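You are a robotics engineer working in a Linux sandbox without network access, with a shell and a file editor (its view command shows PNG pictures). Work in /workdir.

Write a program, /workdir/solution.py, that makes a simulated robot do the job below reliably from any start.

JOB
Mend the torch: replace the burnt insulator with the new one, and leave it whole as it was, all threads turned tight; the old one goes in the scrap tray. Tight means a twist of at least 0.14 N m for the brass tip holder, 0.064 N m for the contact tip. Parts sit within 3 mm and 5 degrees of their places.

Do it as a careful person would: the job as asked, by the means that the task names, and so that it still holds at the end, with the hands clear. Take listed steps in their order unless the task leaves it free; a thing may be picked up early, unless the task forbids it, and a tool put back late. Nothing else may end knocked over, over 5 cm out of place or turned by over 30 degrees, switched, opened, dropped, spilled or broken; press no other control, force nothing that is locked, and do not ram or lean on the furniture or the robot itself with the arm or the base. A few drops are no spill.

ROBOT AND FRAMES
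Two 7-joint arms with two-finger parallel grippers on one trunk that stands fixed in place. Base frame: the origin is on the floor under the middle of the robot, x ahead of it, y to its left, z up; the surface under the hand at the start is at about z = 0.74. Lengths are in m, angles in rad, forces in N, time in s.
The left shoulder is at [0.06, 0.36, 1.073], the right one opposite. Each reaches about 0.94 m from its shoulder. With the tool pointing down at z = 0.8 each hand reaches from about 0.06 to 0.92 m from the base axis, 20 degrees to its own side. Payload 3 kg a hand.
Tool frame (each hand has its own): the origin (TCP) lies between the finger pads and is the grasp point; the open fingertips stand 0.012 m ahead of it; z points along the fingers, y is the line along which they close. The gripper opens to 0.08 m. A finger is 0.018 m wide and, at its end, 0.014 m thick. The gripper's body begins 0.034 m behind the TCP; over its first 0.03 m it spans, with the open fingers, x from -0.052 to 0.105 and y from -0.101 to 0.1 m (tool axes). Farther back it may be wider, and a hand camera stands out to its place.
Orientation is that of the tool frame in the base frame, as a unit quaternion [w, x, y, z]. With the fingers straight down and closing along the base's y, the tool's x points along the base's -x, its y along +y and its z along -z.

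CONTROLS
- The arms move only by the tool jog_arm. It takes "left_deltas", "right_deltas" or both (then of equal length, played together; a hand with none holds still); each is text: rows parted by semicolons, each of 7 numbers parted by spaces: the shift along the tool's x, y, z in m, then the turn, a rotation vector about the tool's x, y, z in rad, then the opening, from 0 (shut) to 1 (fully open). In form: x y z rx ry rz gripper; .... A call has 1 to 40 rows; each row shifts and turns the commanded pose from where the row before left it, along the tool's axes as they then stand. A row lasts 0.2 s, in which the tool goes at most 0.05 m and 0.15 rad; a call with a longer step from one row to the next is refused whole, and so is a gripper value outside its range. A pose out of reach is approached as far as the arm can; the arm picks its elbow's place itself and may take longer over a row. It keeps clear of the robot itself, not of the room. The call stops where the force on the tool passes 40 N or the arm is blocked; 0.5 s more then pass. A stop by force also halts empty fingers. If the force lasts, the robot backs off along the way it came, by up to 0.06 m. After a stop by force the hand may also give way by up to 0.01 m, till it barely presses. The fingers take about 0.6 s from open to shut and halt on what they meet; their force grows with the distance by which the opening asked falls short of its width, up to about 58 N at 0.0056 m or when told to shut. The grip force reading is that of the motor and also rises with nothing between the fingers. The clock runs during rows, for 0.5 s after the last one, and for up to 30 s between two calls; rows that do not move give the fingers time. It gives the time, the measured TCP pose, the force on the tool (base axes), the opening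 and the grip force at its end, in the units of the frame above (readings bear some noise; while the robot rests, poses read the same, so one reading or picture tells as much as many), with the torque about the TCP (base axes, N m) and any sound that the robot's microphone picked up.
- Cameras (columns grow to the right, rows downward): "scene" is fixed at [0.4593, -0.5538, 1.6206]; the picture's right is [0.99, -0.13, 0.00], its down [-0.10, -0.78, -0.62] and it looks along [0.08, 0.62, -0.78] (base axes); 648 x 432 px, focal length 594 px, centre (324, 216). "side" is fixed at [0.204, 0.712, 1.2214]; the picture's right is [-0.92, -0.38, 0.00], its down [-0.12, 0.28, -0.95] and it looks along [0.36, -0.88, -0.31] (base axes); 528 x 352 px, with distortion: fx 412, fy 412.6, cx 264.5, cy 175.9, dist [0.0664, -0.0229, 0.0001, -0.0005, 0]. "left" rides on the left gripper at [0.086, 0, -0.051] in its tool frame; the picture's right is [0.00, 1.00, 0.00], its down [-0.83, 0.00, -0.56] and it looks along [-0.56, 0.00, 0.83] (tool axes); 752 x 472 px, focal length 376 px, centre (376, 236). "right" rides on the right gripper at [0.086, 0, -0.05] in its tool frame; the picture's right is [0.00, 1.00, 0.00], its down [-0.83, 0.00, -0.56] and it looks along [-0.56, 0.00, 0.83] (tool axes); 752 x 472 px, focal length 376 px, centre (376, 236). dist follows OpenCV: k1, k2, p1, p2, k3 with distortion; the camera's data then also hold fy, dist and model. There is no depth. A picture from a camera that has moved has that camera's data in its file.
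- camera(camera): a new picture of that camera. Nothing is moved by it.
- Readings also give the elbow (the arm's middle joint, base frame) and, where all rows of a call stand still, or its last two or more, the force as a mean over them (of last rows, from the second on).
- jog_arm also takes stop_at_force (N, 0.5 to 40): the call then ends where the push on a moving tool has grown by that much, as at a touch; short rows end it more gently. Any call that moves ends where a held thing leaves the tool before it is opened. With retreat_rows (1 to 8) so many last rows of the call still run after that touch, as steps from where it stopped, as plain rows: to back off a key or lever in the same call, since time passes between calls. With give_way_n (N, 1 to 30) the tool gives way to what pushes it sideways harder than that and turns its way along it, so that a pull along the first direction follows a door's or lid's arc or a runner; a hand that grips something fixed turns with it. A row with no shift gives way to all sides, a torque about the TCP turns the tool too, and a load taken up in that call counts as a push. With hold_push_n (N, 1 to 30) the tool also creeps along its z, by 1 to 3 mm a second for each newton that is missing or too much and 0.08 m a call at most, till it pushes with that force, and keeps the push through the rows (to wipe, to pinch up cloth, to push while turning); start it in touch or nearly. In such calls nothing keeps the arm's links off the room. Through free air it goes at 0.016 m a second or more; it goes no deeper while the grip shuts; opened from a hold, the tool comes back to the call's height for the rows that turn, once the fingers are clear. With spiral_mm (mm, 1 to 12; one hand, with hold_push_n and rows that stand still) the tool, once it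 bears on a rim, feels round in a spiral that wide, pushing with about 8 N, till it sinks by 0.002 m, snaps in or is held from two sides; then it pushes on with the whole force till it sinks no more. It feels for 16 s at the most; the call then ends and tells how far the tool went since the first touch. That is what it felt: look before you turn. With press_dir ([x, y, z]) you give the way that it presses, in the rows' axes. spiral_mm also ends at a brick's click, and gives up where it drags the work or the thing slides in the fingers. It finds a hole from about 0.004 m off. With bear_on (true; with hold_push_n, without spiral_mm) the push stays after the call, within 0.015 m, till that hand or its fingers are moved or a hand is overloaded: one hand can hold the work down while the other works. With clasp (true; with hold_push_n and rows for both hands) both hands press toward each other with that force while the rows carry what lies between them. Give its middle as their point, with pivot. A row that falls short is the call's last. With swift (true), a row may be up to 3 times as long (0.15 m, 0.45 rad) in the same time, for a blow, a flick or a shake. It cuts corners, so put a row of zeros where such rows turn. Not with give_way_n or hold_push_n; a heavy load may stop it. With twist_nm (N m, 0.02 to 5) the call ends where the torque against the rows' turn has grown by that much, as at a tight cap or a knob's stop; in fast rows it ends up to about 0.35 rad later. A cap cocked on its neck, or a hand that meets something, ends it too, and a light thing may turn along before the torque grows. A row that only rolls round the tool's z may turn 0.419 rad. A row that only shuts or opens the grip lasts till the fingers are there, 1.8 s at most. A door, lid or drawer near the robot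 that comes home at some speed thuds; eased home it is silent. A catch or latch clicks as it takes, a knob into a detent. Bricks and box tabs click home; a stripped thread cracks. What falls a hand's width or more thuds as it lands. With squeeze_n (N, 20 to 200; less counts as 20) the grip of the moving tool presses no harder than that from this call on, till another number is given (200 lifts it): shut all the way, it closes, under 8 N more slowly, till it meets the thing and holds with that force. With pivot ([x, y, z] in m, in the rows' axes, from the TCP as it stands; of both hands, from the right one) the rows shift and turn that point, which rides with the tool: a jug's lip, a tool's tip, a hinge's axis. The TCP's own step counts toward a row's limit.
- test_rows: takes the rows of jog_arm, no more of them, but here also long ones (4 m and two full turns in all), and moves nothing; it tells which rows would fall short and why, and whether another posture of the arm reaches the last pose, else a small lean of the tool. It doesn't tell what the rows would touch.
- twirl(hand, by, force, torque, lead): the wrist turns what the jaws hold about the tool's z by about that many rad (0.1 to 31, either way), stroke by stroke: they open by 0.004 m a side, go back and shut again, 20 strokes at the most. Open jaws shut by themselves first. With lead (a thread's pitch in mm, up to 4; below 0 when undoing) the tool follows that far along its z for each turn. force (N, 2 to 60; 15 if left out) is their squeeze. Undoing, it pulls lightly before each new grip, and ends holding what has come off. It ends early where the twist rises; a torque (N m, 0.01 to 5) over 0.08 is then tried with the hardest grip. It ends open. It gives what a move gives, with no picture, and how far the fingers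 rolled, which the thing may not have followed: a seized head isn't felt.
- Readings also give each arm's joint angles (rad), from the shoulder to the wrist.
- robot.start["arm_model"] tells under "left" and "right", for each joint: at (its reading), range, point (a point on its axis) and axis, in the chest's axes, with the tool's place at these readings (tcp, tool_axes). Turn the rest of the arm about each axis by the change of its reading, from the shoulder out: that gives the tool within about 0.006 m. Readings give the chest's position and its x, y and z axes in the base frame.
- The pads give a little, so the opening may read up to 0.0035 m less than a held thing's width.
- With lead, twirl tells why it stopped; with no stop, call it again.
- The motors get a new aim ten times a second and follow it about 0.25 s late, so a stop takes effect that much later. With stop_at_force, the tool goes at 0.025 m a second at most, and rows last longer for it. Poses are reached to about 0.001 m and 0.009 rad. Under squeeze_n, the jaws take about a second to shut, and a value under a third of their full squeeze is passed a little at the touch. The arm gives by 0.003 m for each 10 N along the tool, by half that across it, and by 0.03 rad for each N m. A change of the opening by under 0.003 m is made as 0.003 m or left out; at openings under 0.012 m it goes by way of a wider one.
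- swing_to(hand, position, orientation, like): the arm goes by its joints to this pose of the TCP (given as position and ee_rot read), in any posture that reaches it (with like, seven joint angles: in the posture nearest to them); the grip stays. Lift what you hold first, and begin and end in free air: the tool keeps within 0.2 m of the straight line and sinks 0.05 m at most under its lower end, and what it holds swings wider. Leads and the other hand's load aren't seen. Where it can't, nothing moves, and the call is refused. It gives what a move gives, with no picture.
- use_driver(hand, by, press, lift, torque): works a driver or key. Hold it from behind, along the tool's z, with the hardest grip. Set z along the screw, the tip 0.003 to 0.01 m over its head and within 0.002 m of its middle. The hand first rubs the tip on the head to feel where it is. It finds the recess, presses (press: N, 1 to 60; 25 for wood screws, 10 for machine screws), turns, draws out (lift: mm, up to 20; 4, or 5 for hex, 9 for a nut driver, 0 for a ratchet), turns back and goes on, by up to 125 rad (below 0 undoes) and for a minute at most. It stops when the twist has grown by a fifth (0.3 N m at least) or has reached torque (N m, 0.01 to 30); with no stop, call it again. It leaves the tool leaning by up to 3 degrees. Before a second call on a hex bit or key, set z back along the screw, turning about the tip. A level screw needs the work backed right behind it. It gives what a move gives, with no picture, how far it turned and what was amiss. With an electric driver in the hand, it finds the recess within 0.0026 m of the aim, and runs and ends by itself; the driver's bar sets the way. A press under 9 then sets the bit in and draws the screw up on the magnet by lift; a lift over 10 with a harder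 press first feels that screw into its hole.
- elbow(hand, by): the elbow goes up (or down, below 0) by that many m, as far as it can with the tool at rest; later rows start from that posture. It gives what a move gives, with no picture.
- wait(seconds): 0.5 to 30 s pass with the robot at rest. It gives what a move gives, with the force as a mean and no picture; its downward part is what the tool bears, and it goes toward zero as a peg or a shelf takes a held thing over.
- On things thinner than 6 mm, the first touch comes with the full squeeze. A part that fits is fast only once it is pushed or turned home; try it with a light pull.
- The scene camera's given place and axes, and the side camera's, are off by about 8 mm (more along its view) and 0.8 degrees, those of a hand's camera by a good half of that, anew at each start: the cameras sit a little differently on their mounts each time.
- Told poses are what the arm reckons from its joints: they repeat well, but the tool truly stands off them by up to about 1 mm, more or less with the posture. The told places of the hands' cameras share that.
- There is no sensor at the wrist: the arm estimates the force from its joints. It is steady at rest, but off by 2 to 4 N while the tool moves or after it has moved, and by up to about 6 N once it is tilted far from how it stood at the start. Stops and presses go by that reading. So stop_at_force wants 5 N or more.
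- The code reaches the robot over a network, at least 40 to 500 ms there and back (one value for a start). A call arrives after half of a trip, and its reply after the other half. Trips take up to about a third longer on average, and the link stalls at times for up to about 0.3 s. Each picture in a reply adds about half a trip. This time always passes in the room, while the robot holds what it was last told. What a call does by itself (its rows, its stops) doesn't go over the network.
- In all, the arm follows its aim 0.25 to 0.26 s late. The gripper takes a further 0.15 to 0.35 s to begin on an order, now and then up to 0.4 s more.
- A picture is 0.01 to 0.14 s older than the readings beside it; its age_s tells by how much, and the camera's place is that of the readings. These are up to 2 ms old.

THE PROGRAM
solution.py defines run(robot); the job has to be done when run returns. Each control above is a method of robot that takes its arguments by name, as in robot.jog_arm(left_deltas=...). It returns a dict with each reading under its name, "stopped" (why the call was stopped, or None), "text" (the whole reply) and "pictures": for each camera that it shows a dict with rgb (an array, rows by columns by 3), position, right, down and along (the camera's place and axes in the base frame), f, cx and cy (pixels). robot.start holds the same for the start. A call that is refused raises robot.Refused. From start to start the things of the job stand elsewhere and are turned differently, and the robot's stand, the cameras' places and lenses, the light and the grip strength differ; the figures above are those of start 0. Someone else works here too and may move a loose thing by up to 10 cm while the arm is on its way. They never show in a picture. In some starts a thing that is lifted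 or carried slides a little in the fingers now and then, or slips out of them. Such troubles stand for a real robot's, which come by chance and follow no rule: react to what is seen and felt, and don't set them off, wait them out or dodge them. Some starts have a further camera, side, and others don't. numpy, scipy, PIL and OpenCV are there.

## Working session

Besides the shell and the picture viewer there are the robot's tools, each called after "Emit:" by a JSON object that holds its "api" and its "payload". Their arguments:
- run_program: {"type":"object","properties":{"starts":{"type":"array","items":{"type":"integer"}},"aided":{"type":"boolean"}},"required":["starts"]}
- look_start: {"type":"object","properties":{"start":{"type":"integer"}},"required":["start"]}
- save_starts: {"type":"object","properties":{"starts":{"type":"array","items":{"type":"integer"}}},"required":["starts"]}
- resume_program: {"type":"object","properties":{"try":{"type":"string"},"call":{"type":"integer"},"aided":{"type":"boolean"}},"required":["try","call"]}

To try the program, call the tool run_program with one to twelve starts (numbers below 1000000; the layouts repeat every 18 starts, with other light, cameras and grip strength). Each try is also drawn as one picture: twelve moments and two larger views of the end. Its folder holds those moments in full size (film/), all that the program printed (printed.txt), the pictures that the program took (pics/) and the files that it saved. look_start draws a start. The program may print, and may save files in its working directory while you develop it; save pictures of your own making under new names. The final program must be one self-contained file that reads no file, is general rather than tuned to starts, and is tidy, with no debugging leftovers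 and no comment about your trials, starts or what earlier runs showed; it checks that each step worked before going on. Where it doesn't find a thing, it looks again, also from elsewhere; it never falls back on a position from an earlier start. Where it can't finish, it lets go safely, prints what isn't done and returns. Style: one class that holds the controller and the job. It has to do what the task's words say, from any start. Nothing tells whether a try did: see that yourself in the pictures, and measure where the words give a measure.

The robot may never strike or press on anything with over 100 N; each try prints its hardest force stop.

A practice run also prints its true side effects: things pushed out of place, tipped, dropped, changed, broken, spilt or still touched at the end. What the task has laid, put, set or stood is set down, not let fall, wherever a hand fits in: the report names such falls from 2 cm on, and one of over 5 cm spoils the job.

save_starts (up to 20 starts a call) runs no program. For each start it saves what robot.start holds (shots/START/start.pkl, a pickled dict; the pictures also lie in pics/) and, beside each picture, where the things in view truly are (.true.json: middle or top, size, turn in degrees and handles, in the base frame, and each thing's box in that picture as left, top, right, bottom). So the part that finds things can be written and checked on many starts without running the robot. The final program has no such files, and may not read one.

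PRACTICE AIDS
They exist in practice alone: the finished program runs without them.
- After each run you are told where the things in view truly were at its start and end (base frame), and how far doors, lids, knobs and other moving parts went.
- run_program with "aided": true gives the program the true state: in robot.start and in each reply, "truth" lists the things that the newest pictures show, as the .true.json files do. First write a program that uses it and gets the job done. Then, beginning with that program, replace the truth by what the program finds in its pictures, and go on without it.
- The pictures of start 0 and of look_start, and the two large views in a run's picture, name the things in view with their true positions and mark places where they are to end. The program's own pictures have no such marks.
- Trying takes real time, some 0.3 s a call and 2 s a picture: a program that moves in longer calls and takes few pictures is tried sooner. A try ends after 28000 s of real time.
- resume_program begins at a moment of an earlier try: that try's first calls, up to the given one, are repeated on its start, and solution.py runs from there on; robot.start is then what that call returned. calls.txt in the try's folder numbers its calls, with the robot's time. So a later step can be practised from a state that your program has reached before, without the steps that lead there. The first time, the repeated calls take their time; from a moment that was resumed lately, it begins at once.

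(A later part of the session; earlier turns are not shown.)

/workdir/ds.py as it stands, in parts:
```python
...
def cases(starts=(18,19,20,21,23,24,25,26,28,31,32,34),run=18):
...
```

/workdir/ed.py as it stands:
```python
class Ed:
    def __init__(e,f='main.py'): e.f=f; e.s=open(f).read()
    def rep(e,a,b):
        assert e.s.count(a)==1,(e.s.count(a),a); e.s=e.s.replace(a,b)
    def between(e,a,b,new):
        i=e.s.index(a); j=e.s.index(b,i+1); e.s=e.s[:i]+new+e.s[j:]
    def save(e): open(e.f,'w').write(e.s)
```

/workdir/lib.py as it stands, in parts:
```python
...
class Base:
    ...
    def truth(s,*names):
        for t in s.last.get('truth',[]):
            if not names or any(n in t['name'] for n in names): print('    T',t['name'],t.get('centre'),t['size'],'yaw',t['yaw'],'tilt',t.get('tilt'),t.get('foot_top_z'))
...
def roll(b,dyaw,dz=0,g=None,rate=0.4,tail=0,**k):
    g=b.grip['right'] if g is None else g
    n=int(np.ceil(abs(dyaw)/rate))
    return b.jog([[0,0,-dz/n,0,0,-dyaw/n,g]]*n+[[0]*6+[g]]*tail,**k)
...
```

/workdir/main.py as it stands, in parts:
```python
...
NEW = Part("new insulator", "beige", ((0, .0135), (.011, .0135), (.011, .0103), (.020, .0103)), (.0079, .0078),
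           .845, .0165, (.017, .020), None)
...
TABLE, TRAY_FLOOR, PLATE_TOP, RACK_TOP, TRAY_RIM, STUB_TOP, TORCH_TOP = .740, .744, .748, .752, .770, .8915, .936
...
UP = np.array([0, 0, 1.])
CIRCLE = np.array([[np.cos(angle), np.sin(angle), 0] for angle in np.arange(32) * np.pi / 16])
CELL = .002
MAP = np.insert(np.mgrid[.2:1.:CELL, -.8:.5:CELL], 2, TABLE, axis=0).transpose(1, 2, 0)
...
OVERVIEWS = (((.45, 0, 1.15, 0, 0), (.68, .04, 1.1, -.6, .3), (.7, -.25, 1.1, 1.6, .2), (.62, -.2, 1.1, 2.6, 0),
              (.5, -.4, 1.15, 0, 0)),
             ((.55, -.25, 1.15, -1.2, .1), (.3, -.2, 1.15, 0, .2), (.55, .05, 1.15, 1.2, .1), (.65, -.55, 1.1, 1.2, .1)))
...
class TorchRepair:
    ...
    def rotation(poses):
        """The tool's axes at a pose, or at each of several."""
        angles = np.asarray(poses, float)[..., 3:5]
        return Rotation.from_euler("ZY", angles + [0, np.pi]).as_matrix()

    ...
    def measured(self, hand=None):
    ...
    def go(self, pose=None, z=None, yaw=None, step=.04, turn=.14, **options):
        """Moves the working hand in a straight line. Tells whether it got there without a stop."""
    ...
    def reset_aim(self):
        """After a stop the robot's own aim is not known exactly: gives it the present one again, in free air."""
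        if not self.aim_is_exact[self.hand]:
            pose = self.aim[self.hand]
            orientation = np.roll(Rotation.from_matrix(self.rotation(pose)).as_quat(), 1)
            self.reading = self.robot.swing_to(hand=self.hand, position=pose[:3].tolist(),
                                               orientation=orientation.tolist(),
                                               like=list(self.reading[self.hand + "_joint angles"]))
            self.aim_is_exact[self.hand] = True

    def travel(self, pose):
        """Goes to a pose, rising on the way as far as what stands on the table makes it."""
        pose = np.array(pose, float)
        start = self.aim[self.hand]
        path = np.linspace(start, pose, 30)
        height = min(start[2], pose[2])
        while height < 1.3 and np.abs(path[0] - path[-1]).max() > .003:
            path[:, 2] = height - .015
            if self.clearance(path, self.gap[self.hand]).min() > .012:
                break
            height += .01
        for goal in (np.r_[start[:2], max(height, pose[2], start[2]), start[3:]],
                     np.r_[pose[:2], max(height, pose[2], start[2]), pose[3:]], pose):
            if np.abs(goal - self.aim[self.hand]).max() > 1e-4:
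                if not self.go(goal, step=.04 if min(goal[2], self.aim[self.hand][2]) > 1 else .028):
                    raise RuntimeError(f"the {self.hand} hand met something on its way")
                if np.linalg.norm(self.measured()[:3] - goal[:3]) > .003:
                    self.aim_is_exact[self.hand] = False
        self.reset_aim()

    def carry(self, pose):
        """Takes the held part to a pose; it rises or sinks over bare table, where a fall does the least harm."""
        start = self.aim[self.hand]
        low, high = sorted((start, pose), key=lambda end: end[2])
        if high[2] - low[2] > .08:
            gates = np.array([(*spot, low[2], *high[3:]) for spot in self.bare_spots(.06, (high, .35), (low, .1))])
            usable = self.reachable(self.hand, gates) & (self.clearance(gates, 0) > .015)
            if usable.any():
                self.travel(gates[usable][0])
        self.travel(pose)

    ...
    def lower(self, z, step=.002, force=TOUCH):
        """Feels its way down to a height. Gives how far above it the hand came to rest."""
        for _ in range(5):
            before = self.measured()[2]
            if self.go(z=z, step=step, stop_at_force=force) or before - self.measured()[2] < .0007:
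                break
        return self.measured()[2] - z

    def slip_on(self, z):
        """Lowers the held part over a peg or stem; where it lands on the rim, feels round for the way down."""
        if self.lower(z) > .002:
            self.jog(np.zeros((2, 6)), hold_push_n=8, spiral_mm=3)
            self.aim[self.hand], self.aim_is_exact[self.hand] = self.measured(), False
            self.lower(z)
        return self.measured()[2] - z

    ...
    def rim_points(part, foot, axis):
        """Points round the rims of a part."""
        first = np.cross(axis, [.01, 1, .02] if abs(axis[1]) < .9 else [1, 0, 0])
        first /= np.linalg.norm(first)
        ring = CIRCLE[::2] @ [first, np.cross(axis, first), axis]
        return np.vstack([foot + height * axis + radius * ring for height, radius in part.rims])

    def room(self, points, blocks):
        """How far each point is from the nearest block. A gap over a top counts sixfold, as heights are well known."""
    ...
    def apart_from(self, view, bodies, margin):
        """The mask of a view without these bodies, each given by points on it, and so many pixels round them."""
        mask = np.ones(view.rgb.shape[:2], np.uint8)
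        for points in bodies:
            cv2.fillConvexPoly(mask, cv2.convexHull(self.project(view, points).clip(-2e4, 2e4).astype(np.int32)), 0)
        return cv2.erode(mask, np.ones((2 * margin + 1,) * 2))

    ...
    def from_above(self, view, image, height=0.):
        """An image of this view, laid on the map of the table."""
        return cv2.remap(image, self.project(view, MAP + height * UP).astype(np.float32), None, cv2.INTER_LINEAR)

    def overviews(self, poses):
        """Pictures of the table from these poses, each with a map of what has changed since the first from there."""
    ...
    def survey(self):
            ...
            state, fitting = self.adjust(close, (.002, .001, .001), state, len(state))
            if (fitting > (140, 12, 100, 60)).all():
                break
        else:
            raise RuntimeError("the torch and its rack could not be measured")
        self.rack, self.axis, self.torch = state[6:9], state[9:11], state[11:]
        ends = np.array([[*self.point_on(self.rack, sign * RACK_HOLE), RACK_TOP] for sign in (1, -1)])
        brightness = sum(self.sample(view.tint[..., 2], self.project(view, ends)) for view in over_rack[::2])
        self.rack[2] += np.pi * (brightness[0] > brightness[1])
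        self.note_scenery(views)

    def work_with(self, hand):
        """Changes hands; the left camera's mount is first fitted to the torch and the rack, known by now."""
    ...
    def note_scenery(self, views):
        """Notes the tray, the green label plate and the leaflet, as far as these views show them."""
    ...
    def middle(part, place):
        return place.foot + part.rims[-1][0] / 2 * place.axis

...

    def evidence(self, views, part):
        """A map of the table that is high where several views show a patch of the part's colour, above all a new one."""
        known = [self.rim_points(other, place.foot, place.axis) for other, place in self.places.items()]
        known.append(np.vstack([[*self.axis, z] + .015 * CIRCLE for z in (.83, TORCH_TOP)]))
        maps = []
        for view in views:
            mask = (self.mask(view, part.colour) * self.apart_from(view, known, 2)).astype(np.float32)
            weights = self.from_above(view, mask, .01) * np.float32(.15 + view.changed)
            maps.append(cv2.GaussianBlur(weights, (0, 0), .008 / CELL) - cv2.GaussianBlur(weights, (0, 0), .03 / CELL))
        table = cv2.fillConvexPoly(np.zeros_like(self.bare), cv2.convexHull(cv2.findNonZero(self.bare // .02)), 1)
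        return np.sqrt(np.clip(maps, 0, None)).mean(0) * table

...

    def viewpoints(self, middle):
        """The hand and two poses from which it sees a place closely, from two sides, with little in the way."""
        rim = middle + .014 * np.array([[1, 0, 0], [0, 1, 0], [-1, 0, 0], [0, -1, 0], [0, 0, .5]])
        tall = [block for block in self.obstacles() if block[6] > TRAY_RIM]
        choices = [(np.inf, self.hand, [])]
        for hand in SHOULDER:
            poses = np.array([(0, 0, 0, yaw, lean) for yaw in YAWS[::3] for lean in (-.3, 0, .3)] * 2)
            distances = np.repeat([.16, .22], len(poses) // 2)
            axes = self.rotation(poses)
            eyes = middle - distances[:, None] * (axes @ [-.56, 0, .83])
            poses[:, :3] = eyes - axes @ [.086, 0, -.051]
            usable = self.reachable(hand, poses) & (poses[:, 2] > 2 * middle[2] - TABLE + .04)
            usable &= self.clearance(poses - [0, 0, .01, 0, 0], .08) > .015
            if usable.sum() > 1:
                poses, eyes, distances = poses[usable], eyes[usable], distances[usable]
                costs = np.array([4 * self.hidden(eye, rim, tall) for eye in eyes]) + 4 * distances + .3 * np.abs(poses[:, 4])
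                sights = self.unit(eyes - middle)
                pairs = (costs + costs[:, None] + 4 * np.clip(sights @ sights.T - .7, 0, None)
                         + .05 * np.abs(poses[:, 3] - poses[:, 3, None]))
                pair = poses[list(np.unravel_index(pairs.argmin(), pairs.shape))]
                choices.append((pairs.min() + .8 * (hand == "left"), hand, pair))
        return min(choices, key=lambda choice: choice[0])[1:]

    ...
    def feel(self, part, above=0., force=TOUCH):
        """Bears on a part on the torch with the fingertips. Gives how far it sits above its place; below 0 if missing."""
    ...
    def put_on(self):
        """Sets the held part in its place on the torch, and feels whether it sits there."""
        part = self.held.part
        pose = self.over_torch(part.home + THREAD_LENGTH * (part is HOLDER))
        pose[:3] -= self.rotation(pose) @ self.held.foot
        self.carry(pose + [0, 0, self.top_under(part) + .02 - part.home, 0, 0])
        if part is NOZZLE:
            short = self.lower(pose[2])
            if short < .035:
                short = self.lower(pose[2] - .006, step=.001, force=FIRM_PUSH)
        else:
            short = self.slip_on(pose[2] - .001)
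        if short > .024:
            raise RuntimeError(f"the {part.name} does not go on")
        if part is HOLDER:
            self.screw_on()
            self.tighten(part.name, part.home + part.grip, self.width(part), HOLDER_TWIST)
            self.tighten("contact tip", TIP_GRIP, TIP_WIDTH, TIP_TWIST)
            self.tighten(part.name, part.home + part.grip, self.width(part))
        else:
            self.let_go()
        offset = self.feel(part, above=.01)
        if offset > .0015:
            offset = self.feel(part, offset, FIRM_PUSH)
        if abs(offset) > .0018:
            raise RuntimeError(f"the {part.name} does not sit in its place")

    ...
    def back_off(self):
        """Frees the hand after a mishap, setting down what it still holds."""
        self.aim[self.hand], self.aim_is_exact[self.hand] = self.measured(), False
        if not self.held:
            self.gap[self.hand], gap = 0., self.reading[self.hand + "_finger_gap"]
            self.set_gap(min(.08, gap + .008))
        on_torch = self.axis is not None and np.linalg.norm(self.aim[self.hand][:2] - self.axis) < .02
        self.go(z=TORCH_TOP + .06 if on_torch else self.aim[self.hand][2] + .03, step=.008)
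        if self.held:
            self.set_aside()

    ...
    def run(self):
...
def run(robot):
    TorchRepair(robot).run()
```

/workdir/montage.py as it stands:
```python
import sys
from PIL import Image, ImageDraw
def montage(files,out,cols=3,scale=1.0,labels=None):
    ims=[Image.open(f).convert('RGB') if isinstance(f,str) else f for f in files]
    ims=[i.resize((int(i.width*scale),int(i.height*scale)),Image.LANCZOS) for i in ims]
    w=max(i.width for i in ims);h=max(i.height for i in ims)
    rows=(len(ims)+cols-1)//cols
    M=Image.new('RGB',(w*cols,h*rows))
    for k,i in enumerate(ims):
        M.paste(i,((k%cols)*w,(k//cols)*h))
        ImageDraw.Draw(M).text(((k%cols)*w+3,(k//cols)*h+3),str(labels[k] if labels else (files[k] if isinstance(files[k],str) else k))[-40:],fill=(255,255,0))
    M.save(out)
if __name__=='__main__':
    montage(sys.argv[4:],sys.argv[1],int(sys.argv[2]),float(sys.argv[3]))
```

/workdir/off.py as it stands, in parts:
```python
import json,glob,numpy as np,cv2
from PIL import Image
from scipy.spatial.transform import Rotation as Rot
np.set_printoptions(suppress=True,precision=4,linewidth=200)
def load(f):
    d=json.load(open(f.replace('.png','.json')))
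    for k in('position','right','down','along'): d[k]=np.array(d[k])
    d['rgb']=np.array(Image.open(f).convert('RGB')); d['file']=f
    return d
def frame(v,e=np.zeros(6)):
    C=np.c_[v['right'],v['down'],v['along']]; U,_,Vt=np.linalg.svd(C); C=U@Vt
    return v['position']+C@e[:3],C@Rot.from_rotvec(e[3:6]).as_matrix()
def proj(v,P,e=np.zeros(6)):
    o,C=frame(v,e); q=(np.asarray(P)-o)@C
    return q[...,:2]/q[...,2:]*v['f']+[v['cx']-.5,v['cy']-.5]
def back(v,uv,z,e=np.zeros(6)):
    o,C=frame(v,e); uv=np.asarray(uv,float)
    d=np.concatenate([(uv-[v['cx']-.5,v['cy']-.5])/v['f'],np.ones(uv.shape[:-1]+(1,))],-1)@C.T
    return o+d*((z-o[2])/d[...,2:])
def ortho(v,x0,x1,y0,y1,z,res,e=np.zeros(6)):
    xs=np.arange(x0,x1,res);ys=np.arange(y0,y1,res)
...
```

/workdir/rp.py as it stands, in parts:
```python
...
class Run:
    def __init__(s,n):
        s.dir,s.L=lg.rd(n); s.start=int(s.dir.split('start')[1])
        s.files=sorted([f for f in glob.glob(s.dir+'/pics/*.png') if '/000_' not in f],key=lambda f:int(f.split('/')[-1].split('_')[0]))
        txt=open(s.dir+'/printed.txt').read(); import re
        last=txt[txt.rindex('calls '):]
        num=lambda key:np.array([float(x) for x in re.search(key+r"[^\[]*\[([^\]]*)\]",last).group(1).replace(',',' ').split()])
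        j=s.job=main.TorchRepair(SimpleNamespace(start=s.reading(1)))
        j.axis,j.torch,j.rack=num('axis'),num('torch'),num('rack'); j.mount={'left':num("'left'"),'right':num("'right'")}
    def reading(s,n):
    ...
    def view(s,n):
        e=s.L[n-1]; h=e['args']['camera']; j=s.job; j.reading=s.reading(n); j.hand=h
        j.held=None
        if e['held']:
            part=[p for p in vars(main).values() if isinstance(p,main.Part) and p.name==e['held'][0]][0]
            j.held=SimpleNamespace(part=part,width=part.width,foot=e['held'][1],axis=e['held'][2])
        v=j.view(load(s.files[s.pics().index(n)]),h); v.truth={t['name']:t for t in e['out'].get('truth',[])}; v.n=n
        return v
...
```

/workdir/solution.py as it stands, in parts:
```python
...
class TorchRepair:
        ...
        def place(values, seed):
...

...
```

```bash
cd /workdir; cat > rw3.py <<'E'
from ed import Ed
e=Ed()
e.between('        for goal in (np.r_[start[:2], max(height','    def carry(self','''        for end in (np.r_[start[:2], max(height, start[2]), start[3:]], np.r_[pose[:2], max(height, pose[2]), pose[3:]], pose):
            if np.abs(end - self.aim[self.hand]).max() > 1e-4:
                if not self.go(end, step=.04 if min(end[2], self.aim[self.hand][2]) > 1 else .028):
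                    raise RuntimeError(f"the {self.hand} hand met something on its way")
                if np.linalg.norm(self.measured()[:3] - end[:3]) > .003:
                    self.aim_is_exact[self.hand] = False
                self.reset_aim()

''')
e.between('''        if not self.aim_is_exact[self.hand]:
            pose = self.aim''','    def travel(self','''        if not self.aim_is_exact[self.hand]:
            pose = self.aim[self.hand]
            orientation = np.roll(Rotation.from_matrix(self.rotation(pose)).as_quat(), 1)
            try:
                self.reading = self.robot.swing_to(hand=self.hand, position=pose[:3].tolist(), orientation=orientation.tolist(),
                                                   like=list(self.reading[self.hand + "_joint angles"]))
                self.aim_is_exact[self.hand] = True
            except self.robot.Refused:
                self.aim[self.hand] = self.measured()

''')
e.rep('if self.lower(z) > .002:','if self.lower(z) > .003:')
e.rep('self.feel(part, above=.01)','self.feel(part, above=.025)')
e.rep('self.go(z=TORCH_TOP + .06 if on_torch else self.aim[self.hand][2] + .03, step=.008)','self.go(z=max(self.aim[self.hand][2] + .03, (TORCH_TOP + .06) * on_torch), step=.008)')
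e.rep('''        self.rack[2] += np.pi * (brightness[0] > brightness[1])
        self.note_scenery(views)
''','''        self.rack[2] += np.pi * (brightness[0] > brightness[1])
        self.note_scenery(views)
        self.places[NEW] = SimpleNamespace(foot=next(self.likely_spots(views, NEW)), axis=UP)
''')
e.between('    def evidence(self','    def viewpoints','''    def likely_spots(self, views, part):
        """The three places at which these views most agree on a patch of the part's colour, above all a new one."""
        known = [self.rim_points(other, place.foot, place.axis) for other, place in self.places.items()]
        known.append(np.vstack([[*self.axis, z] + .015 * CIRCLE for z in (.83, TORCH_TOP)]))
        maps = []
        for view in views:
            mask = (self.mask(view, part.colour) * self.apart_from(view, known, 2)).astype(np.float32)
            weights = self.from_above(view, mask, .01) * np.float32(.15 + view.changed)
            maps.append(cv2.GaussianBlur(weights, (0, 0), .008 / CELL) - cv2.GaussianBlur(weights, (0, 0), .03 / CELL))
        table = cv2.fillConvexPoly(np.zeros_like(self.bare), cv2.convexHull(cv2.findNonZero(self.bare // .02)), 1)
        evidence = np.sqrt(np.clip(maps, 0, None)).mean(0) * table
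        for _ in range(3):
            spot = MAP[np.unravel_index(evidence.argmax(), evidence.shape)]
            evidence[np.linalg.norm(MAP - spot, axis=-1) < .025] = 0
            yield spot

    def leads(self, part):
        """Places where the part may lie: where it was last seen, then what looks like it from above."""
        if part in self.places:
            yield self.middle(part, self.places.pop(part))
        for poses in OVERVIEWS:
            views = self.overviews(poses)
            self.note_scenery(views)
            for spot in self.likely_spots(views, part):
                yield spot + (.012 + part.rims[-1][0] / 4) * UP

''')
e.save()
E
python3 rw3.py; cat > t8.py <<'E'
from ds import *
import time,sys
from main import *
res=pickle.load(open('tmp/sm.pkl','rb'))
fit={(s,name):(m,a) for s,name,close,m,a,sc,tm in res if np.linalg.norm(m-tm)<.003}
def maps(j,v): return j.from_above(v, v.tint*np.float32([1,1,.3]),.01)
last=None;bad=0;n=0
for c in cases():
    j=c.run.job; j.held=None
    if c.start!=last:
        last=c.start; first=[c.run.view(k) for k in c.before]; fm=[maps(j,v) for v in first]; known={}
        bare=np.max([j.from_above(v,j.mask(v,'table')) for v in first],axis=0); j.bare=CELL*cv2.distanceTransform(cv2.medianBlur(bare,3),cv2.DIST_L2,5)
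        j.places={}
        for v in first: v.changed=np.zeros(MAP.shape[:2],bool)
        t=[v.truth['new insulator'] for v in first if 'new insulator' in v.truth][0]
        print(c.start,'NEW at start',[(np.linalg.norm(s[:2]-t['centre'][:2])*1000).round() for s in j.likely_spots(first,NEW)])
    if not c.truth or c.truth['centre'][2]<.7 or len(c.over)<3: continue
    views=[c.run.view(k) for k in c.over]; j.held=None
    for v,f in zip(views,fm):
        t=maps(j,v); v.changed=np.min([np.linalg.norm(t-np.roll(f,s,(0,1)),axis=-1) for s in product((-1,0,1),repeat=2)],axis=0)>.1
    j.places=dict(known); t0=time.time()
    spots=list(j.likely_spots(views,c.part)); d=[(np.linalg.norm(s[:2]-c.truth['centre'][:2])*1000).round() for s in spots]
    n+=1
    if d[0]>12: bad+=1; print('  ',c.start,c.part.name,'t',c.truth['tilt'],c.truth['centre'],d,'%.1fs'%(time.time()-t0))
    if (c.start,c.part.name) in fit:
        m,a=fit[c.start,c.part.name]; known[c.part]=SimpleNamespace(foot=m-a*c.part.rims[-1][0]/2,axis=a)
print(bad,n)
E
sed -i 's/SimpleNamespace(part=part,width=part.width/SimpleNamespace(part=part,width=j.width(part)/' rp.py; python3 t8.py
```

```text
18 NEW at start [np.float64(4.0), np.float64(21.0), np.float64(296.0)]
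   18 gas nozzle t 0 [0.586, -0.392, 0.786] [np.float64(317.0), np.float64(54.0), np.float64(13.0)] 0.2s
19 NEW at start [np.float64(4.0), np.float64(414.0), np.float64(21.0)]
   19 gas nozzle t 90 [0.397, -0.114, 0.754] [np.float64(19.0), np.float64(7.0), np.float64(261.0)] 0.2s
20 NEW at start [np.float64(4.0), np.float64(22.0), np.float64(183.0)]
   20 tip holder t 0 [0.674, -0.176, 0.821] [np.float64(78.0), np.float64(116.0), np.float64(81.0)] 0.1s
   20 nozzle ring t 90 [0.741, -0.191, 0.762] [np.float64(17.0), np.float64(82.0), np.float64(189.0)] 0.1s
21 NEW at start [np.float64(5.0), np.float64(20.0), np.float64(23.0)]
   21 gas nozzle t 90 [0.482, -0.14, 0.754] [np.float64(20.0), np.float64(6.0), np.float64(32.0)] 0.1s
   21 diffuser t 1 [0.641, -0.355, 0.786] [np.float64(168.0), np.float64(353.0), np.float64(349.0)] 0.2s
   21 burnt insulator t 0 [0.623, -0.19, 0.769] [np.float64(23.0), np.float64(146.0), np.float64(27.0)] 0.2s
23 NEW at start [np.float64(2.0), np.float64(23.0), np.float64(510.0)]
24 NEW at start [np.float64(5.0), np.float64(20.0), np.float64(323.0)]
   24 gas nozzle t 90 [0.677, -0.227, 0.761] [np.float64(19.0), np.float64(13.0), np.float64(36.0)] 0.2s
25 NEW at start [np.float64(2.0), np.float64(191.0), np.float64(24.0)]
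26 NEW at start [np.float64(4.0), np.float64(21.0), np.float64(270.0)]
   26 gas nozzle t 79 [0.602, -0.136, 0.76] [np.float64(14.0), np.float64(12.0), np.float64(36.0)] 0.2s
   26 nozzle ring t 0 [0.638, -0.364, 0.757] [np.float64(203.0), np.float64(364.0), np.float64(178.0)] 0.2s
28 NEW at start [np.float64(4.0), np.float64(22.0), np.float64(28.0)]
   28 gas nozzle t 90 [0.8, -0.218, 0.753] [np.float64(108.0), np.float64(132.0), np.float64(22.0)] 0.2s
   28 nozzle ring t 0 [0.646, -0.447, 0.757] [np.float64(337.0), np.float64(497.0), np.float64(269.0)] 0.2s
31 NEW at start [np.float64(6.0), np.float64(20.0), np.float64(303.0)]
   31 diffuser t 0 [0.639, -0.376, 0.761] [np.float64(344.0), np.float64(363.0), np.float64(534.0)] 0.2s
   31 nozzle ring t 180 [0.645, -0.355, 0.757] [np.float64(321.0), np.float64(348.0), np.float64(516.0)] 0.2s
   31 new insulator t 81 [0.647, -0.351, 0.772] [np.float64(26.0), np.float64(40.0), np.float64(24.0)] 0.2s
32 NEW at start [np.float64(1.0), np.float64(24.0), np.float64(25.0)]
   32 burnt insulator t 90 [0.782, -0.241, 0.762] [np.float64(15.0), np.float64(305.0), np.float64(40.0)] 0.1s
34 NEW at start [np.float64(4.0), np.float64(22.0), np.float64(421.0)]
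16 69
```

```bash
cd /workdir; cat > t9.py <<'E'
from ds import *
from main import *
import sys
want=[(18,'gas nozzle'),(31,'diffuser'),(28,'nozzle ring'),(28,'gas nozzle')]
def maps(j,v): return j.from_above(v, v.tint*np.float32([1,1,.3]),.01)
last=None;ims=[]
for c in cases((18,28,31)):
    j=c.run.job
    if c.start!=last: last=c.start; first=[c.run.view(k) for k in c.before]; fm=[maps(j,v) for v in first]
    if (c.start,c.part.name) not in want: continue
    for k,f in zip(c.over,fm):
        v=c.run.view(k); t=maps(j,v); ch=np.min([np.linalg.norm(t-np.roll(f,s,(0,1)),axis=-1) for s in product((-1,0,1),repeat=2)],axis=0)>.1
        im=j.from_above(v,v.rgb,.01).astype(np.uint8); m=j.from_above(v,j.mask(v,c.part.colour).astype(np.float32),.01)>.5
        im=(im*.6).astype(np.uint8); im[ch]=(0,0,255); im[m]=(255,0,0); im[m&ch]=(255,255,0)
        ims.append(Image.fromarray(im[::-1,::-1][20:330,120:560]))
montage(ims,'tmp/a.png',3,.95)
E
python3 t9.py
```

```text
(no output)
```

View /workdir/tmp/a.png

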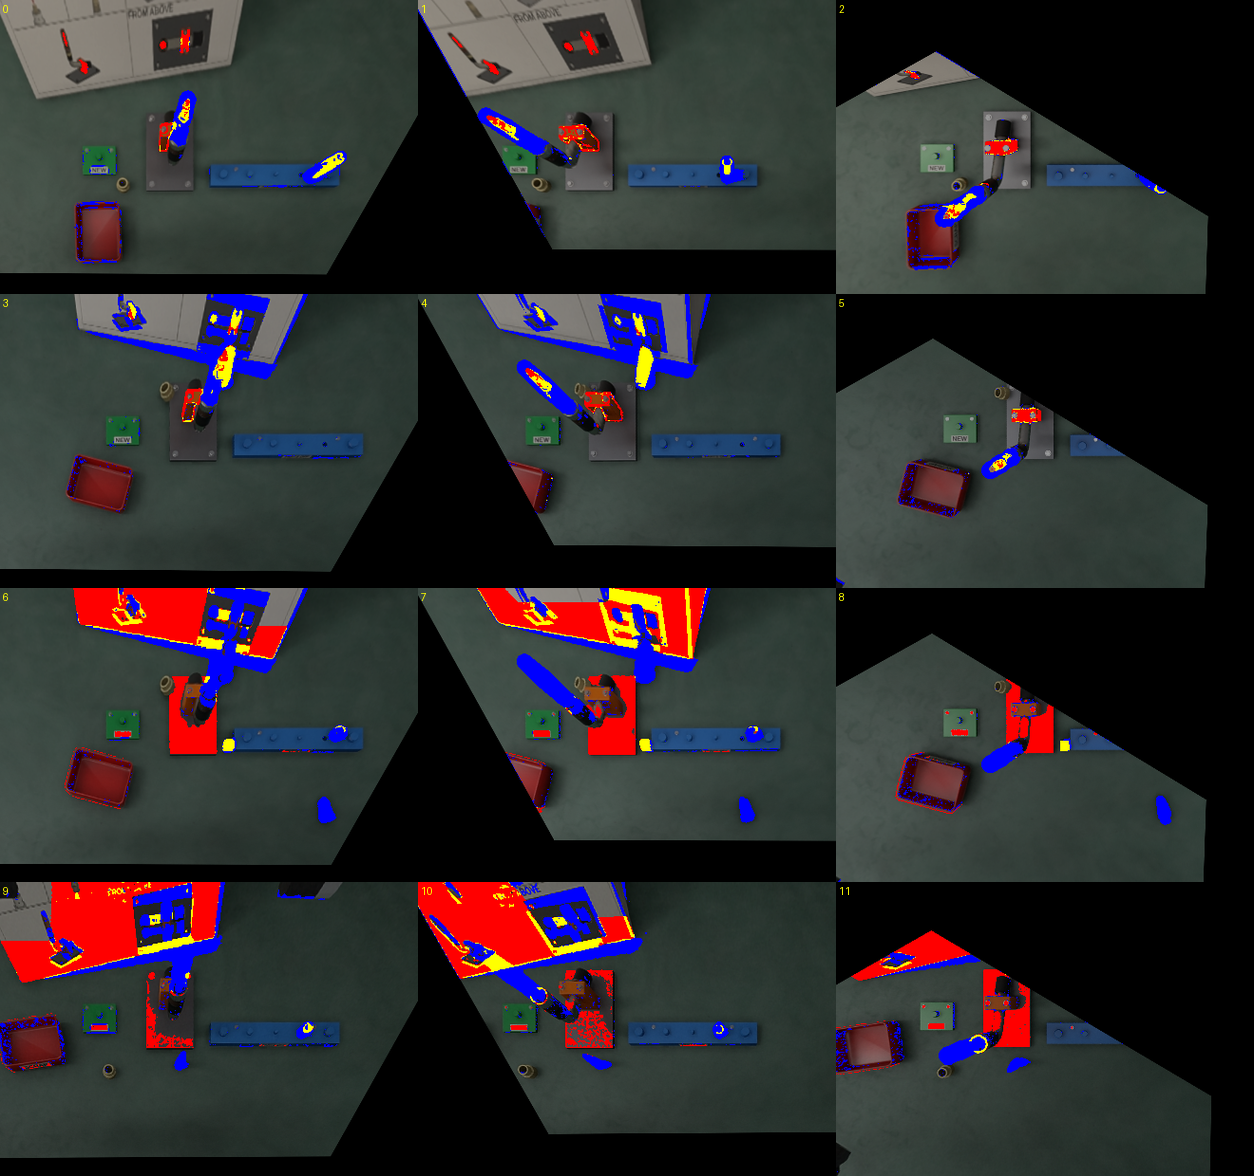

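```bash
cd /workdir; cat > rw4.py <<'E'
from ed import Ed
e=Ed()
e.between('            mask = (self.mask(view, part.colour) * self.apart_from','    def leads(self','''            unknown = view.clear * self.apart_from(view, known, 2).astype(np.float32)
            coloured = self.from_above(view, unknown * self.mask(view, part.colour), .01)
            weights = coloured * .04 + view.changed * (coloured + .12 * self.from_above(view, unknown, .01))
            maps.append(cv2.GaussianBlur(weights, (0, 0), .008 / CELL) - cv2.GaussianBlur(weights, (0, 0), .03 / CELL))
        table = cv2.fillConvexPoly(np.zeros_like(self.bare), cv2.convexHull(cv2.findNonZero(self.bare // .02)), 1)
        table *= self.room(MAP + .001 * UP, self.scenery.get("leaflet", [])) > -.01
        evidence = np.sqrt(np.clip(maps, 0, None)).mean(0) * table
        for _ in range(3):
            spot = MAP[np.unravel_index(evidence.argmax(), evidence.shape)]
            evidence[np.linalg.norm(MAP - spot, axis=-1) < .03] = 0
            yield spot

''')
e.save()
E
python3 rw4.py; sed -i 's/        j.places={}$/        j.places={}; j.note_scenery(first)/; s/(np.linalg.norm(s\[:2\]-\([a-z.]*\)\[.centre.\]\[:2\])\*1000).round()/int(np.linalg.norm(s[:2]-\1["centre"][:2])*1000)/' t8.py; python3 t8.py
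```

```text
18 NEW at start [3, 296, 307]
19 NEW at start [4, 414, 268]
   19 gas nozzle t 90 [0.397, -0.114, 0.754] [19, 11, 41] 0.2s
20 NEW at start [3, 182, 193]
   20 tip holder t 0 [0.674, -0.176, 0.821] [77, 80, 24] 0.2s
   20 nozzle ring t 90 [0.741, -0.191, 0.762] [17, 69, 74] 0.2s
21 NEW at start [5, 103, 75]
   21 gas nozzle t 90 [0.482, -0.14, 0.754] [20, 10, 39] 0.3s
   21 diffuser t 1 [0.641, -0.355, 0.786] [246, 267, 167] 0.3s
   21 burnt insulator t 0 [0.623, -0.19, 0.769] [21, 143, 114] 0.3s
23 NEW at start [2, 509, 521]
24 NEW at start [5, 322, 133]
   24 gas nozzle t 90 [0.677, -0.227, 0.761] [19, 11, 39] 0.3s
25 NEW at start [2, 191, 214]
26 NEW at start [4, 270, 470]
   26 gas nozzle t 79 [0.602, -0.136, 0.76] [16, 15, 44] 0.2s
   26 nozzle ring t 0 [0.638, -0.364, 0.757] [202, 214, 6] 0.2s
28 NEW at start [3, 90, 895]
   28 nozzle ring t 0 [0.646, -0.447, 0.757] [269, 17, 507] 0.2s
31 NEW at start [5, 302, 312]
   31 diffuser t 0 [0.639, -0.376, 0.761] [342, 367, 532] 0.2s
   31 nozzle ring t 180 [0.645, -0.355, 0.757] [321, 346, 516] 0.2s
   31 new insulator t 81 [0.647, -0.351, 0.772] [387, 25, 375] 0.2s
32 NEW at start [0, 829, 829]
   32 burnt insulator t 90 [0.782, -0.241, 0.762] [14, 156, 169] 0.2s
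34 NEW at start [3, 390, 175]
14 69
```

```bash
cd /workdir; cat > dev.py <<'E'


# ---- practice only: logs every call with the truth beside it
import pickle as _pickle, time as _time, traceback as _tb
np.set_printoptions(suppress=True, precision=4, linewidth=200)
_NOTES = []
def _note(*a, show=False):
    line = ' '.join(str(x) for x in a); _NOTES.append(line)
    if show: print(line, flush=True)
class _Spy:
    def __init__(s, robot):
        s.r = robot; s.start = robot.start; s.Refused = robot.Refused; s.log = []; s.job = None; s.t = 0; s.hook = None
    def __getattr__(s, name):
        def call(**k):
            try: out = getattr(s.r, name)(**k)
            except s.Refused as e:
                _note('  [%d] REFUSED' % len(s.log), name, str(e)[:150], show=True); raise
            s.t = out.get('time', s.t)
            held = s.job.held if s.job else None
            s.log.append(dict(n=len(s.log) + 1, call=name, args=k, where=[f.name for f in _tb.extract_stack()[:-1] if f.name not in ('wrapped', 'transfer')][-7:],
                              out={a: b for a, b in out.items() if a != 'pictures'},
                              held=held and (held.part.name, held.foot.copy(), held.axis.copy())))
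            heard = [l for l in out['text'].split('\n') if l.startswith('heard')]
            stop = out.get('stopped') or ''
            if heard or stop:
                hard = 'lower' not in s.log[-1]['where'] and name != 'twirl' and stop and 'slip_on' not in s.log[-1]['where']
                _note('  [%d t=%.0f]' % (len(s.log), s.t), '/'.join(s.log[-1]['where'][-5:-1]), heard, stop[:110], show=bool(hard or any('thud' in h or 'crack' in h for h in heard)))
            return out
        return call
def _wrap(job, spy, name, fmt):
    f = getattr(job, name)
    def wrapped(*a, **k):
        t = _time.process_time(); r = f(*a, **k)
        _note('[%d]' % len(spy.log), name, fmt(a, k, r), 'cpu %.1f' % (_time.process_time() - t)); return r
    setattr(job, name, wrapped)
def run(robot):
    spy = _Spy(robot); job = spy.job = TorchRepair(spy)
    _wrap(job, spy, 'feel', lambda a, k, r: '%s %s %.1f' % (a[0].name, a[2:], r * 1000))
    _wrap(job, spy, 'slip_on', lambda a, k, r: '%.1f' % (r * 1000))
    _wrap(job, spy, 'match', lambda a, k, r: '%s near %s -> %s %s up %s like %.2f' % (a[1].name, a[2], job.middle(a[1], r), r.axis, r.upright, r.likeness))
    _wrap(job, spy, 'plan_grasp', lambda a, k, r: r)
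    _wrap(job, spy, 'adjust', lambda a, k, r: r)
    if '_experiment' in globals(): _experiment(job, spy)
    try: job.run()
    except Exception: print(_tb.format_exc())
    finally:
        _note('calls', len(spy.log), 'time', spy.t, 'cpu', int(_time.process_time()), show=True)
        _note('calls axis', job.axis, 'torch', job.torch, 'rack', job.rack, 'mount', job.mount, 'tray', job.tray)
        _pickle.dump(spy.log, open('log.pkl', 'wb')); open('notes.txt', 'w').write('\n'.join(_NOTES) + '\n')
E
sed -i "s#txt=open(s.dir+'/printed.txt').read()#txt=open((glob.glob(s.dir+'/notes.txt')+[s.dir+'/printed.txt'])[0]).read()#" rp.py
cat main.py dev.py > solution.py; python3 -c "import solution"
```

```text
(no output)
```

Emit:
{"api": "run_program", "payload": {"starts": [9,17,4,10], "aided": true}}

```text
start 9: the program ran to its end; ended at 1508 s after 767 calls; force stops 0; side effects: none; picture: runs/019_start9/film.png
truly, at the start (base frame, m): new insulator middle [0.798, -0.033, 0.75], turned 134.0 degrees; steel nozzle ring middle [0.69, -0.15, 0.861], turned -90.0 degrees; contact tip middle [0.69, -0.15, 0.917], turned -90.0 degrees; gas nozzle middle [0.69, -0.15, 0.902], turned -90.0 degrees; burnt insulator middle [0.69, -0.15, 0.855], turned -90.0 degrees; torch scrap top [0.678, 0.132, 0.744], turned -76.0 degrees; scrap tray middle [0.678, 0.132, 0.755], turned -76.0 degrees
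truly, at the end (base frame, m): new insulator middle [0.69, -0.15, 0.855], turned 179.0 degrees; steel nozzle ring middle [0.69, -0.15, 0.861], turned -91.0 degrees; gas nozzle middle [0.691, -0.15, 0.901], turned -90.0 degrees; burnt insulator middle [0.68, 0.134, 0.754], turned -142.0 degrees; torch scrap top [0.678, 0.132, 0.744], turned -76.0 degrees
Mishap: the new insulator could not be picked up
Mishap: the new insulator could not be picked up
Mishap: the new insulator could not be picked up
The torch is mended and the burnt insulator is in the scrap tray.
calls 767 time 1508.1 cpu 150

start 17: the program ran to its end; ended at 768 s after 348 calls; force stops 0; side effects: none; picture: runs/019_start17/film.png
truly, at the start (base frame, m): new insulator middle [0.601, 0.115, 0.75], turned 161.0 degrees; steel nozzle ring middle [0.69, -0.05, 0.861], turned -90.0 degrees; contact tip middle [0.69, -0.05, 0.917], turned -90.0 degrees; gas nozzle middle [0.69, -0.05, 0.902], turned -90.0 degrees; burnt insulator middle [0.69, -0.05, 0.855], turned -90.0 degrees; torch scrap top [0.743, 0.221, 0.744], turned 76.0 degrees
truly, at the end (base frame, m): new insulator middle [0.69, -0.05, 0.855], turned 163.0 degrees; steel nozzle ring middle [0.69, -0.05, 0.861], turned -90.0 degrees; gas diffuser middle [0.69, -0.05, 0.874], turned -95.0 degrees; brass tip holder middle [0.69, -0.05, 0.895], turned -28.0 degrees; contact tip middle [0.69, -0.05, 0.917], turned -28.0 degrees; gas nozzle middle [0.691, -0.05, 0.901], turned -90.0 degrees; burnt insulator middle [0.747, 0.222, 0.754], turned -48.0 degrees; torch scrap top [0.743, 0.221, 0.744], turned 76.0 degrees
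The torch is mended and the burnt insulator is in the scrap tray.
calls 348 time 767.5 cpu 28

start 4: the program ran to its end; ended at 691 s after 356 calls; force stops 0; side effects: none; picture: runs/019_start4/film.png
truly, at the start (base frame, m): new insulator middle [0.694, -0.171, 0.758], turned -163.0 degrees; steel nozzle ring middle [0.59, -0.2, 0.861], turned -90.0 degrees; contact tip middle [0.59, -0.2, 0.917], turned -90.0 degrees; gas nozzle middle [0.59, -0.2, 0.902], turned -90.0 degrees; burnt insulator middle [0.59, -0.2, 0.855], turned -90.0 degrees; torch scrap top [0.524, 0.083, 0.744], turned -100.0 degrees
truly, at the end (base frame, m): new insulator middle [0.591, -0.2, 0.855], turned -153.0 degrees; steel nozzle ring middle [0.591, -0.2, 0.862], turned -91.0 degrees; contact tip middle [0.59, -0.2, 0.917], turned -27.0 degrees; gas nozzle middle [0.592, -0.2, 0.902], turned -90.0 degrees; burnt insulator middle [0.524, 0.084, 0.754], turned -21.0 degrees; torch scrap top [0.524, 0.083, 0.744], turned -100.0 degrees
The torch is mended and the burnt insulator is in the scrap tray.
calls 356 time 690.9 cpu 27

start 10: the program ran to its end; ended at 423 s after 220 calls; force stops 0; side effects: none; picture: runs/019_start10/film.png
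truly, at the start (base frame, m): new insulator middle [0.75, -0.093, 0.755], turned -74.0 degrees; steel nozzle ring middle [0.64, -0.15, 0.861], turned -90.0 degrees; contact tip middle [0.64, -0.15, 0.917], turned -90.0 degrees; gas nozzle middle [0.64, -0.15, 0.902], turned -90.0 degrees; burnt insulator middle [0.64, -0.15, 0.855], turned -90.0 degrees; torch scrap top [0.554, 0.045, 0.744], turned 75.0 degrees; scrap tray middle [0.554, 0.045, 0.755], turned 75.0 degrees
truly, at the end (base frame, m): new insulator middle [0.792, -0.052, 0.75], turned -114.0 degrees; steel nozzle ring middle [0.64, -0.26, 0.757], turned -121.0 degrees; gas diffuser middle [0.64, -0.315, 0.761], turned -122.0 degrees; brass tip holder middle [0.64, -0.371, 0.764], turned -49.0 degrees; contact tip middle [0.64, -0.371, 0.786], turned -49.0 degrees; gas nozzle middle [0.64, -0.481, 0.786], turned -138.0 degrees; burnt insulator middle [0.553, 0.044, 0.754], turned -24.0 degrees; torch scrap top [0.554, 0.045, 0.744], turned 75.0 degrees
Mishap: the new insulator lies where no hand can take it
Mishap: the new insulator lies where no hand can take it
Mishap: the new insulator lies where no hand can take it
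Mishap: the new insulator lies where no hand can take it
Mishap: the new insulator lies where no hand can take it
Stopped: the new insulator could not be brought to its place. Not done: fit the new insulator, put the nozzle ring back, put the diffuser back, put the tip holder back, put the gas nozzle back.
calls 220 time 422.6 cpu 76
```

```bash
cd /workdir; cut -c1-260 runs/019_start17/notes.txt | grep -v "^ *\[.*lower" ; echo; grep -E "match|plan" runs/019_start9/notes.txt | cut -c1-220 | head -12; echo; grep -E "match|plan" runs/019_start4/notes.txt runs/019_start10/notes.txt | cut -c1-240
```

```text
[28] adjust (array([ 0.0037,  0.0037,  0.0054, -0.001 ,  0.0036, -0.0037,  0.6903, -0.2694,  1.5714]), array([891., 105.,   0.,   0.])) cpu 1.8
[28] adjust (array([ 0.0036,  0.0038,  0.0049, -0.0012,  0.0039, -0.003 ,  0.6902, -0.2695,  1.571 ,  0.69  , -0.0497,  0.6907, -0.0494, -0.001 ]), array([492.,  58., 405., 111.])) cpu 2.8
  [35 t=74] run/run/take_off/go ['heard: pop'] 
[42] slip_on 0.4 cpu 0.0
[83] slip_on 0.1 cpu 0.0
[102] slip_on 1.2 cpu 0.0
[121] slip_on 1.1 cpu 0.0
[149] match burnt insulator near [ 0.5046 -0.0482  0.75  ] -> [ 0.5044 -0.0478  0.75  ] [0. 0. 1.] up True like 0.59 cpu 3.5
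[149] plan_grasp namespace(hand='left', pose=array([ 0.5044, -0.0478,  0.7565, -1.5   ,  0.    ]), gap=np.float64(0.039), width=np.float64(0.027), plain=np.float64(1.0)) cpu 1.2
[156] adjust (array([-0.0017, -0.0063, -0.004 ,  0.0035, -0.0114,  0.0019,  0.6902, -0.2695,  1.571 ,  0.69  , -0.0497,  0.6907, -0.0494, -0.001 ]), array([295.,  19., 105.,   4.])) cpu 3.5
[175] match new insulator near [0.602 0.112 0.75 ] -> [0.6008 0.1152 0.75  ] [0. 0. 1.] up True like 0.67 cpu 3.2
[175] plan_grasp namespace(hand='right', pose=array([0.6008, 0.1152, 0.7565, 1.5   , 0.    ]), gap=np.float64(0.039), width=np.float64(0.027), plain=np.float64(1.0)) cpu 1.0
[186] slip_on 0.7 cpu 0.0
[194] feel new insulator () 0.6 cpu 0.0
[209] slip_on 1.5 cpu 0.0
[217] feel nozzle ring () 0.6 cpu 0.0
[232] slip_on 1.1 cpu 0.0
[240] feel diffuser () 0.5 cpu 0.0
[254] slip_on 1.2 cpu 0.0
  [287 t=623] <module>/run/run/put_on [] the twist at the wrist rose to the torque asked for
  [299 t=658] <module>/run/run/put_on [] the twist at the wrist rose to the torque asked for
[319] feel tip holder () 0.4 cpu 0.0
[344] feel gas nozzle () 0.5 cpu 0.0
calls 348 time 767.5 cpu 28
calls axis [ 0.69   -0.0497] torch [ 0.6907 -0.0494 -0.001 ] rack [ 0.6902 -0.2695  1.571 ] mount {'left': array([-0.0017, -0.0063, -0.004 ,  0.0035, -0.0114,  0.0019]), 'right': array([ 0.0036,  0.0038,  0.0049, -0.0012,  0.0039, -0.003 ])} tray [0.7448 0.221

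[151] match new insulator near [ 0.792 -0.032  0.75 ] -> [ 0.799  -0.0314  0.75  ] [0. 0. 1.] up True like 0.57 cpu 2.7
[151] plan_grasp namespace(hand='right', pose=array([ 0.7973, -0.0326,  0.7572,  0.6   , -0.3   ]), gap=np.float64(0.039), width=np.float64(0.027), plain=np.float64(0.0)) cpu 1.3
[168] match new insulator near [ 0.799  -0.0314  0.75  ] -> [ 0.7986 -0.0316  0.75  ] [0. 0. 1.] up True like 0.57 cpu 3.0
[168] plan_grasp namespace(hand='right', pose=array([ 0.7969, -0.0328,  0.7572,  0.6   , -0.3   ]), gap=np.float64(0.039), width=np.float64(0.027), plain=np.float64(0.0)) cpu 1.4
[185] match new insulator near [ 0.7986 -0.0316  0.75  ] -> [ 0.7985 -0.0314  0.75  ] [0. 0. 1.] up True like 0.58 cpu 3.0
[185] plan_grasp namespace(hand='right', pose=array([ 0.7968, -0.0326,  0.7572,  0.6   , -0.3   ]), gap=np.float64(0.039), width=np.float64(0.027), plain=np.float64(0.0)) cpu 1.5
[202] match new insulator near [ 0.7985 -0.0314  0.75  ] -> [ 0.7986 -0.0314  0.75  ] [0. 0. 1.] up True like 0.56 cpu 3.0
[202] plan_grasp namespace(hand='right', pose=array([ 0.7969, -0.0326,  0.7572,  0.6   , -0.3   ]), gap=np.float64(0.039), width=np.float64(0.027), plain=np.float64(0.0)) cpu 1.4
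[219] match new insulator near [ 0.7986 -0.0314  0.75  ] -> [ 0.7989 -0.0316  0.75  ] [0. 0. 1.] up True like 0.59 cpu 3.0
[219] plan_grasp namespace(hand='right', pose=array([ 0.7972, -0.0327,  0.7572,  0.6   , -0.3   ]), gap=np.float64(0.039), width=np.float64(0.027), plain=np.float64(0.0)) cpu 1.5
[234] match new insulator near [ 0.7989 -0.0316  0.75  ] -> [ 0.7985 -0.0314  0.75  ] [0. 0. 1.] up True like 0.58 cpu 3.0
[234] plan_grasp namespace(hand='right', pose=array([ 0.7968, -0.0325,  0.7572,  0.6   , -0.3   ]), gap=np.float64(0.039), width=np.float64(0.027), plain=np.float64(0.0)) cpu 1.3

runs/019_start4/notes.txt:[154] match new insulator near [ 0.698 -0.17   0.75 ] -> [ 0.6942 -0.1706  0.758 ] [0. 0. 1.] up True like 0.52 cpu 3.0
runs/019_start4/notes.txt:[154] plan_grasp namespace(hand='right', pose=array([ 0.6964, -0.165 ,  0.7647,  1.2   ,  0.15  ]), gap=np.float64(0.039), width=np.float64(0.027), plain=np.float64(0.0)) cpu 3.7
runs/019_start4/notes.txt:[175] match new insulator near [ 0.5041 -0.0639  0.75  ] -> [ 0.5043 -0.0631  0.75  ] [0. 0. 1.] up True like 0.64 cpu 3.2
runs/019_start4/notes.txt:[175] plan_grasp namespace(hand='right', pose=array([ 0.5043, -0.0631,  0.7565,  1.4   ,  0.    ]), gap=np.float64(0.039), width=np.float64(0.027), plain=np.float64(1.0)) cpu 1.1
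runs/019_start10/notes.txt:[154] match new insulator near [ 0.75  -0.094  0.75 ] -> [ 0.7488 -0.0943  0.7558] [-0.0108  0.5051  0.863 ] up False like 0.62 cpu 3.2
runs/019_start10/notes.txt:[154] plan_grasp namespace(hand='right', pose=array([ 0.7486, -0.0842,  0.7666,  1.5921,  0.3   ]), gap=np.float64(0.033), width=np.float64(0.0206), plain=np.float64(0.0)) cpu 2.1
runs/019_start10/notes.txt:[171] match new insulator near [ 0.7488 -0.0943  0.7558] -> [ 0.7753 -0.1221  0.7687] [0.9112 0.0069 0.4118] up False like 0.23 cpu 3.3
runs/019_start10/notes.txt:[187] match new insulator near [ 0.786 -0.056  0.757] -> [ 0.7911 -0.0541  0.75  ] [0. 0. 1.] up True like 0.60 cpu 1.8
runs/019_start10/notes.txt:[194] match new insulator near [ 0.7911 -0.0541  0.75  ] -> [ 0.7913 -0.0541  0.75  ] [0. 0. 1.] up True like 0.64 cpu 2.4
runs/019_start10/notes.txt:[201] match new insulator near [ 0.7913 -0.0541  0.75  ] -> [ 0.7913 -0.054   0.75  ] [0. 0. 1.] up True like 0.57 cpu 2.5
runs/019_start10/notes.txt:[208] match new insulator near [ 0.7913 -0.054   0.75  ] -> [ 0.7913 -0.054   0.75  ] [0. 0. 1.] up True like 0.62 cpu 2.6
runs/019_start10/notes.txt:[215] match new insulator near [ 0.7913 -0.054   0.75  ] -> [ 0.7915 -0.054   0.75  ] [0. 0. 1.] up True like 0.58 cpu 2.6
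```

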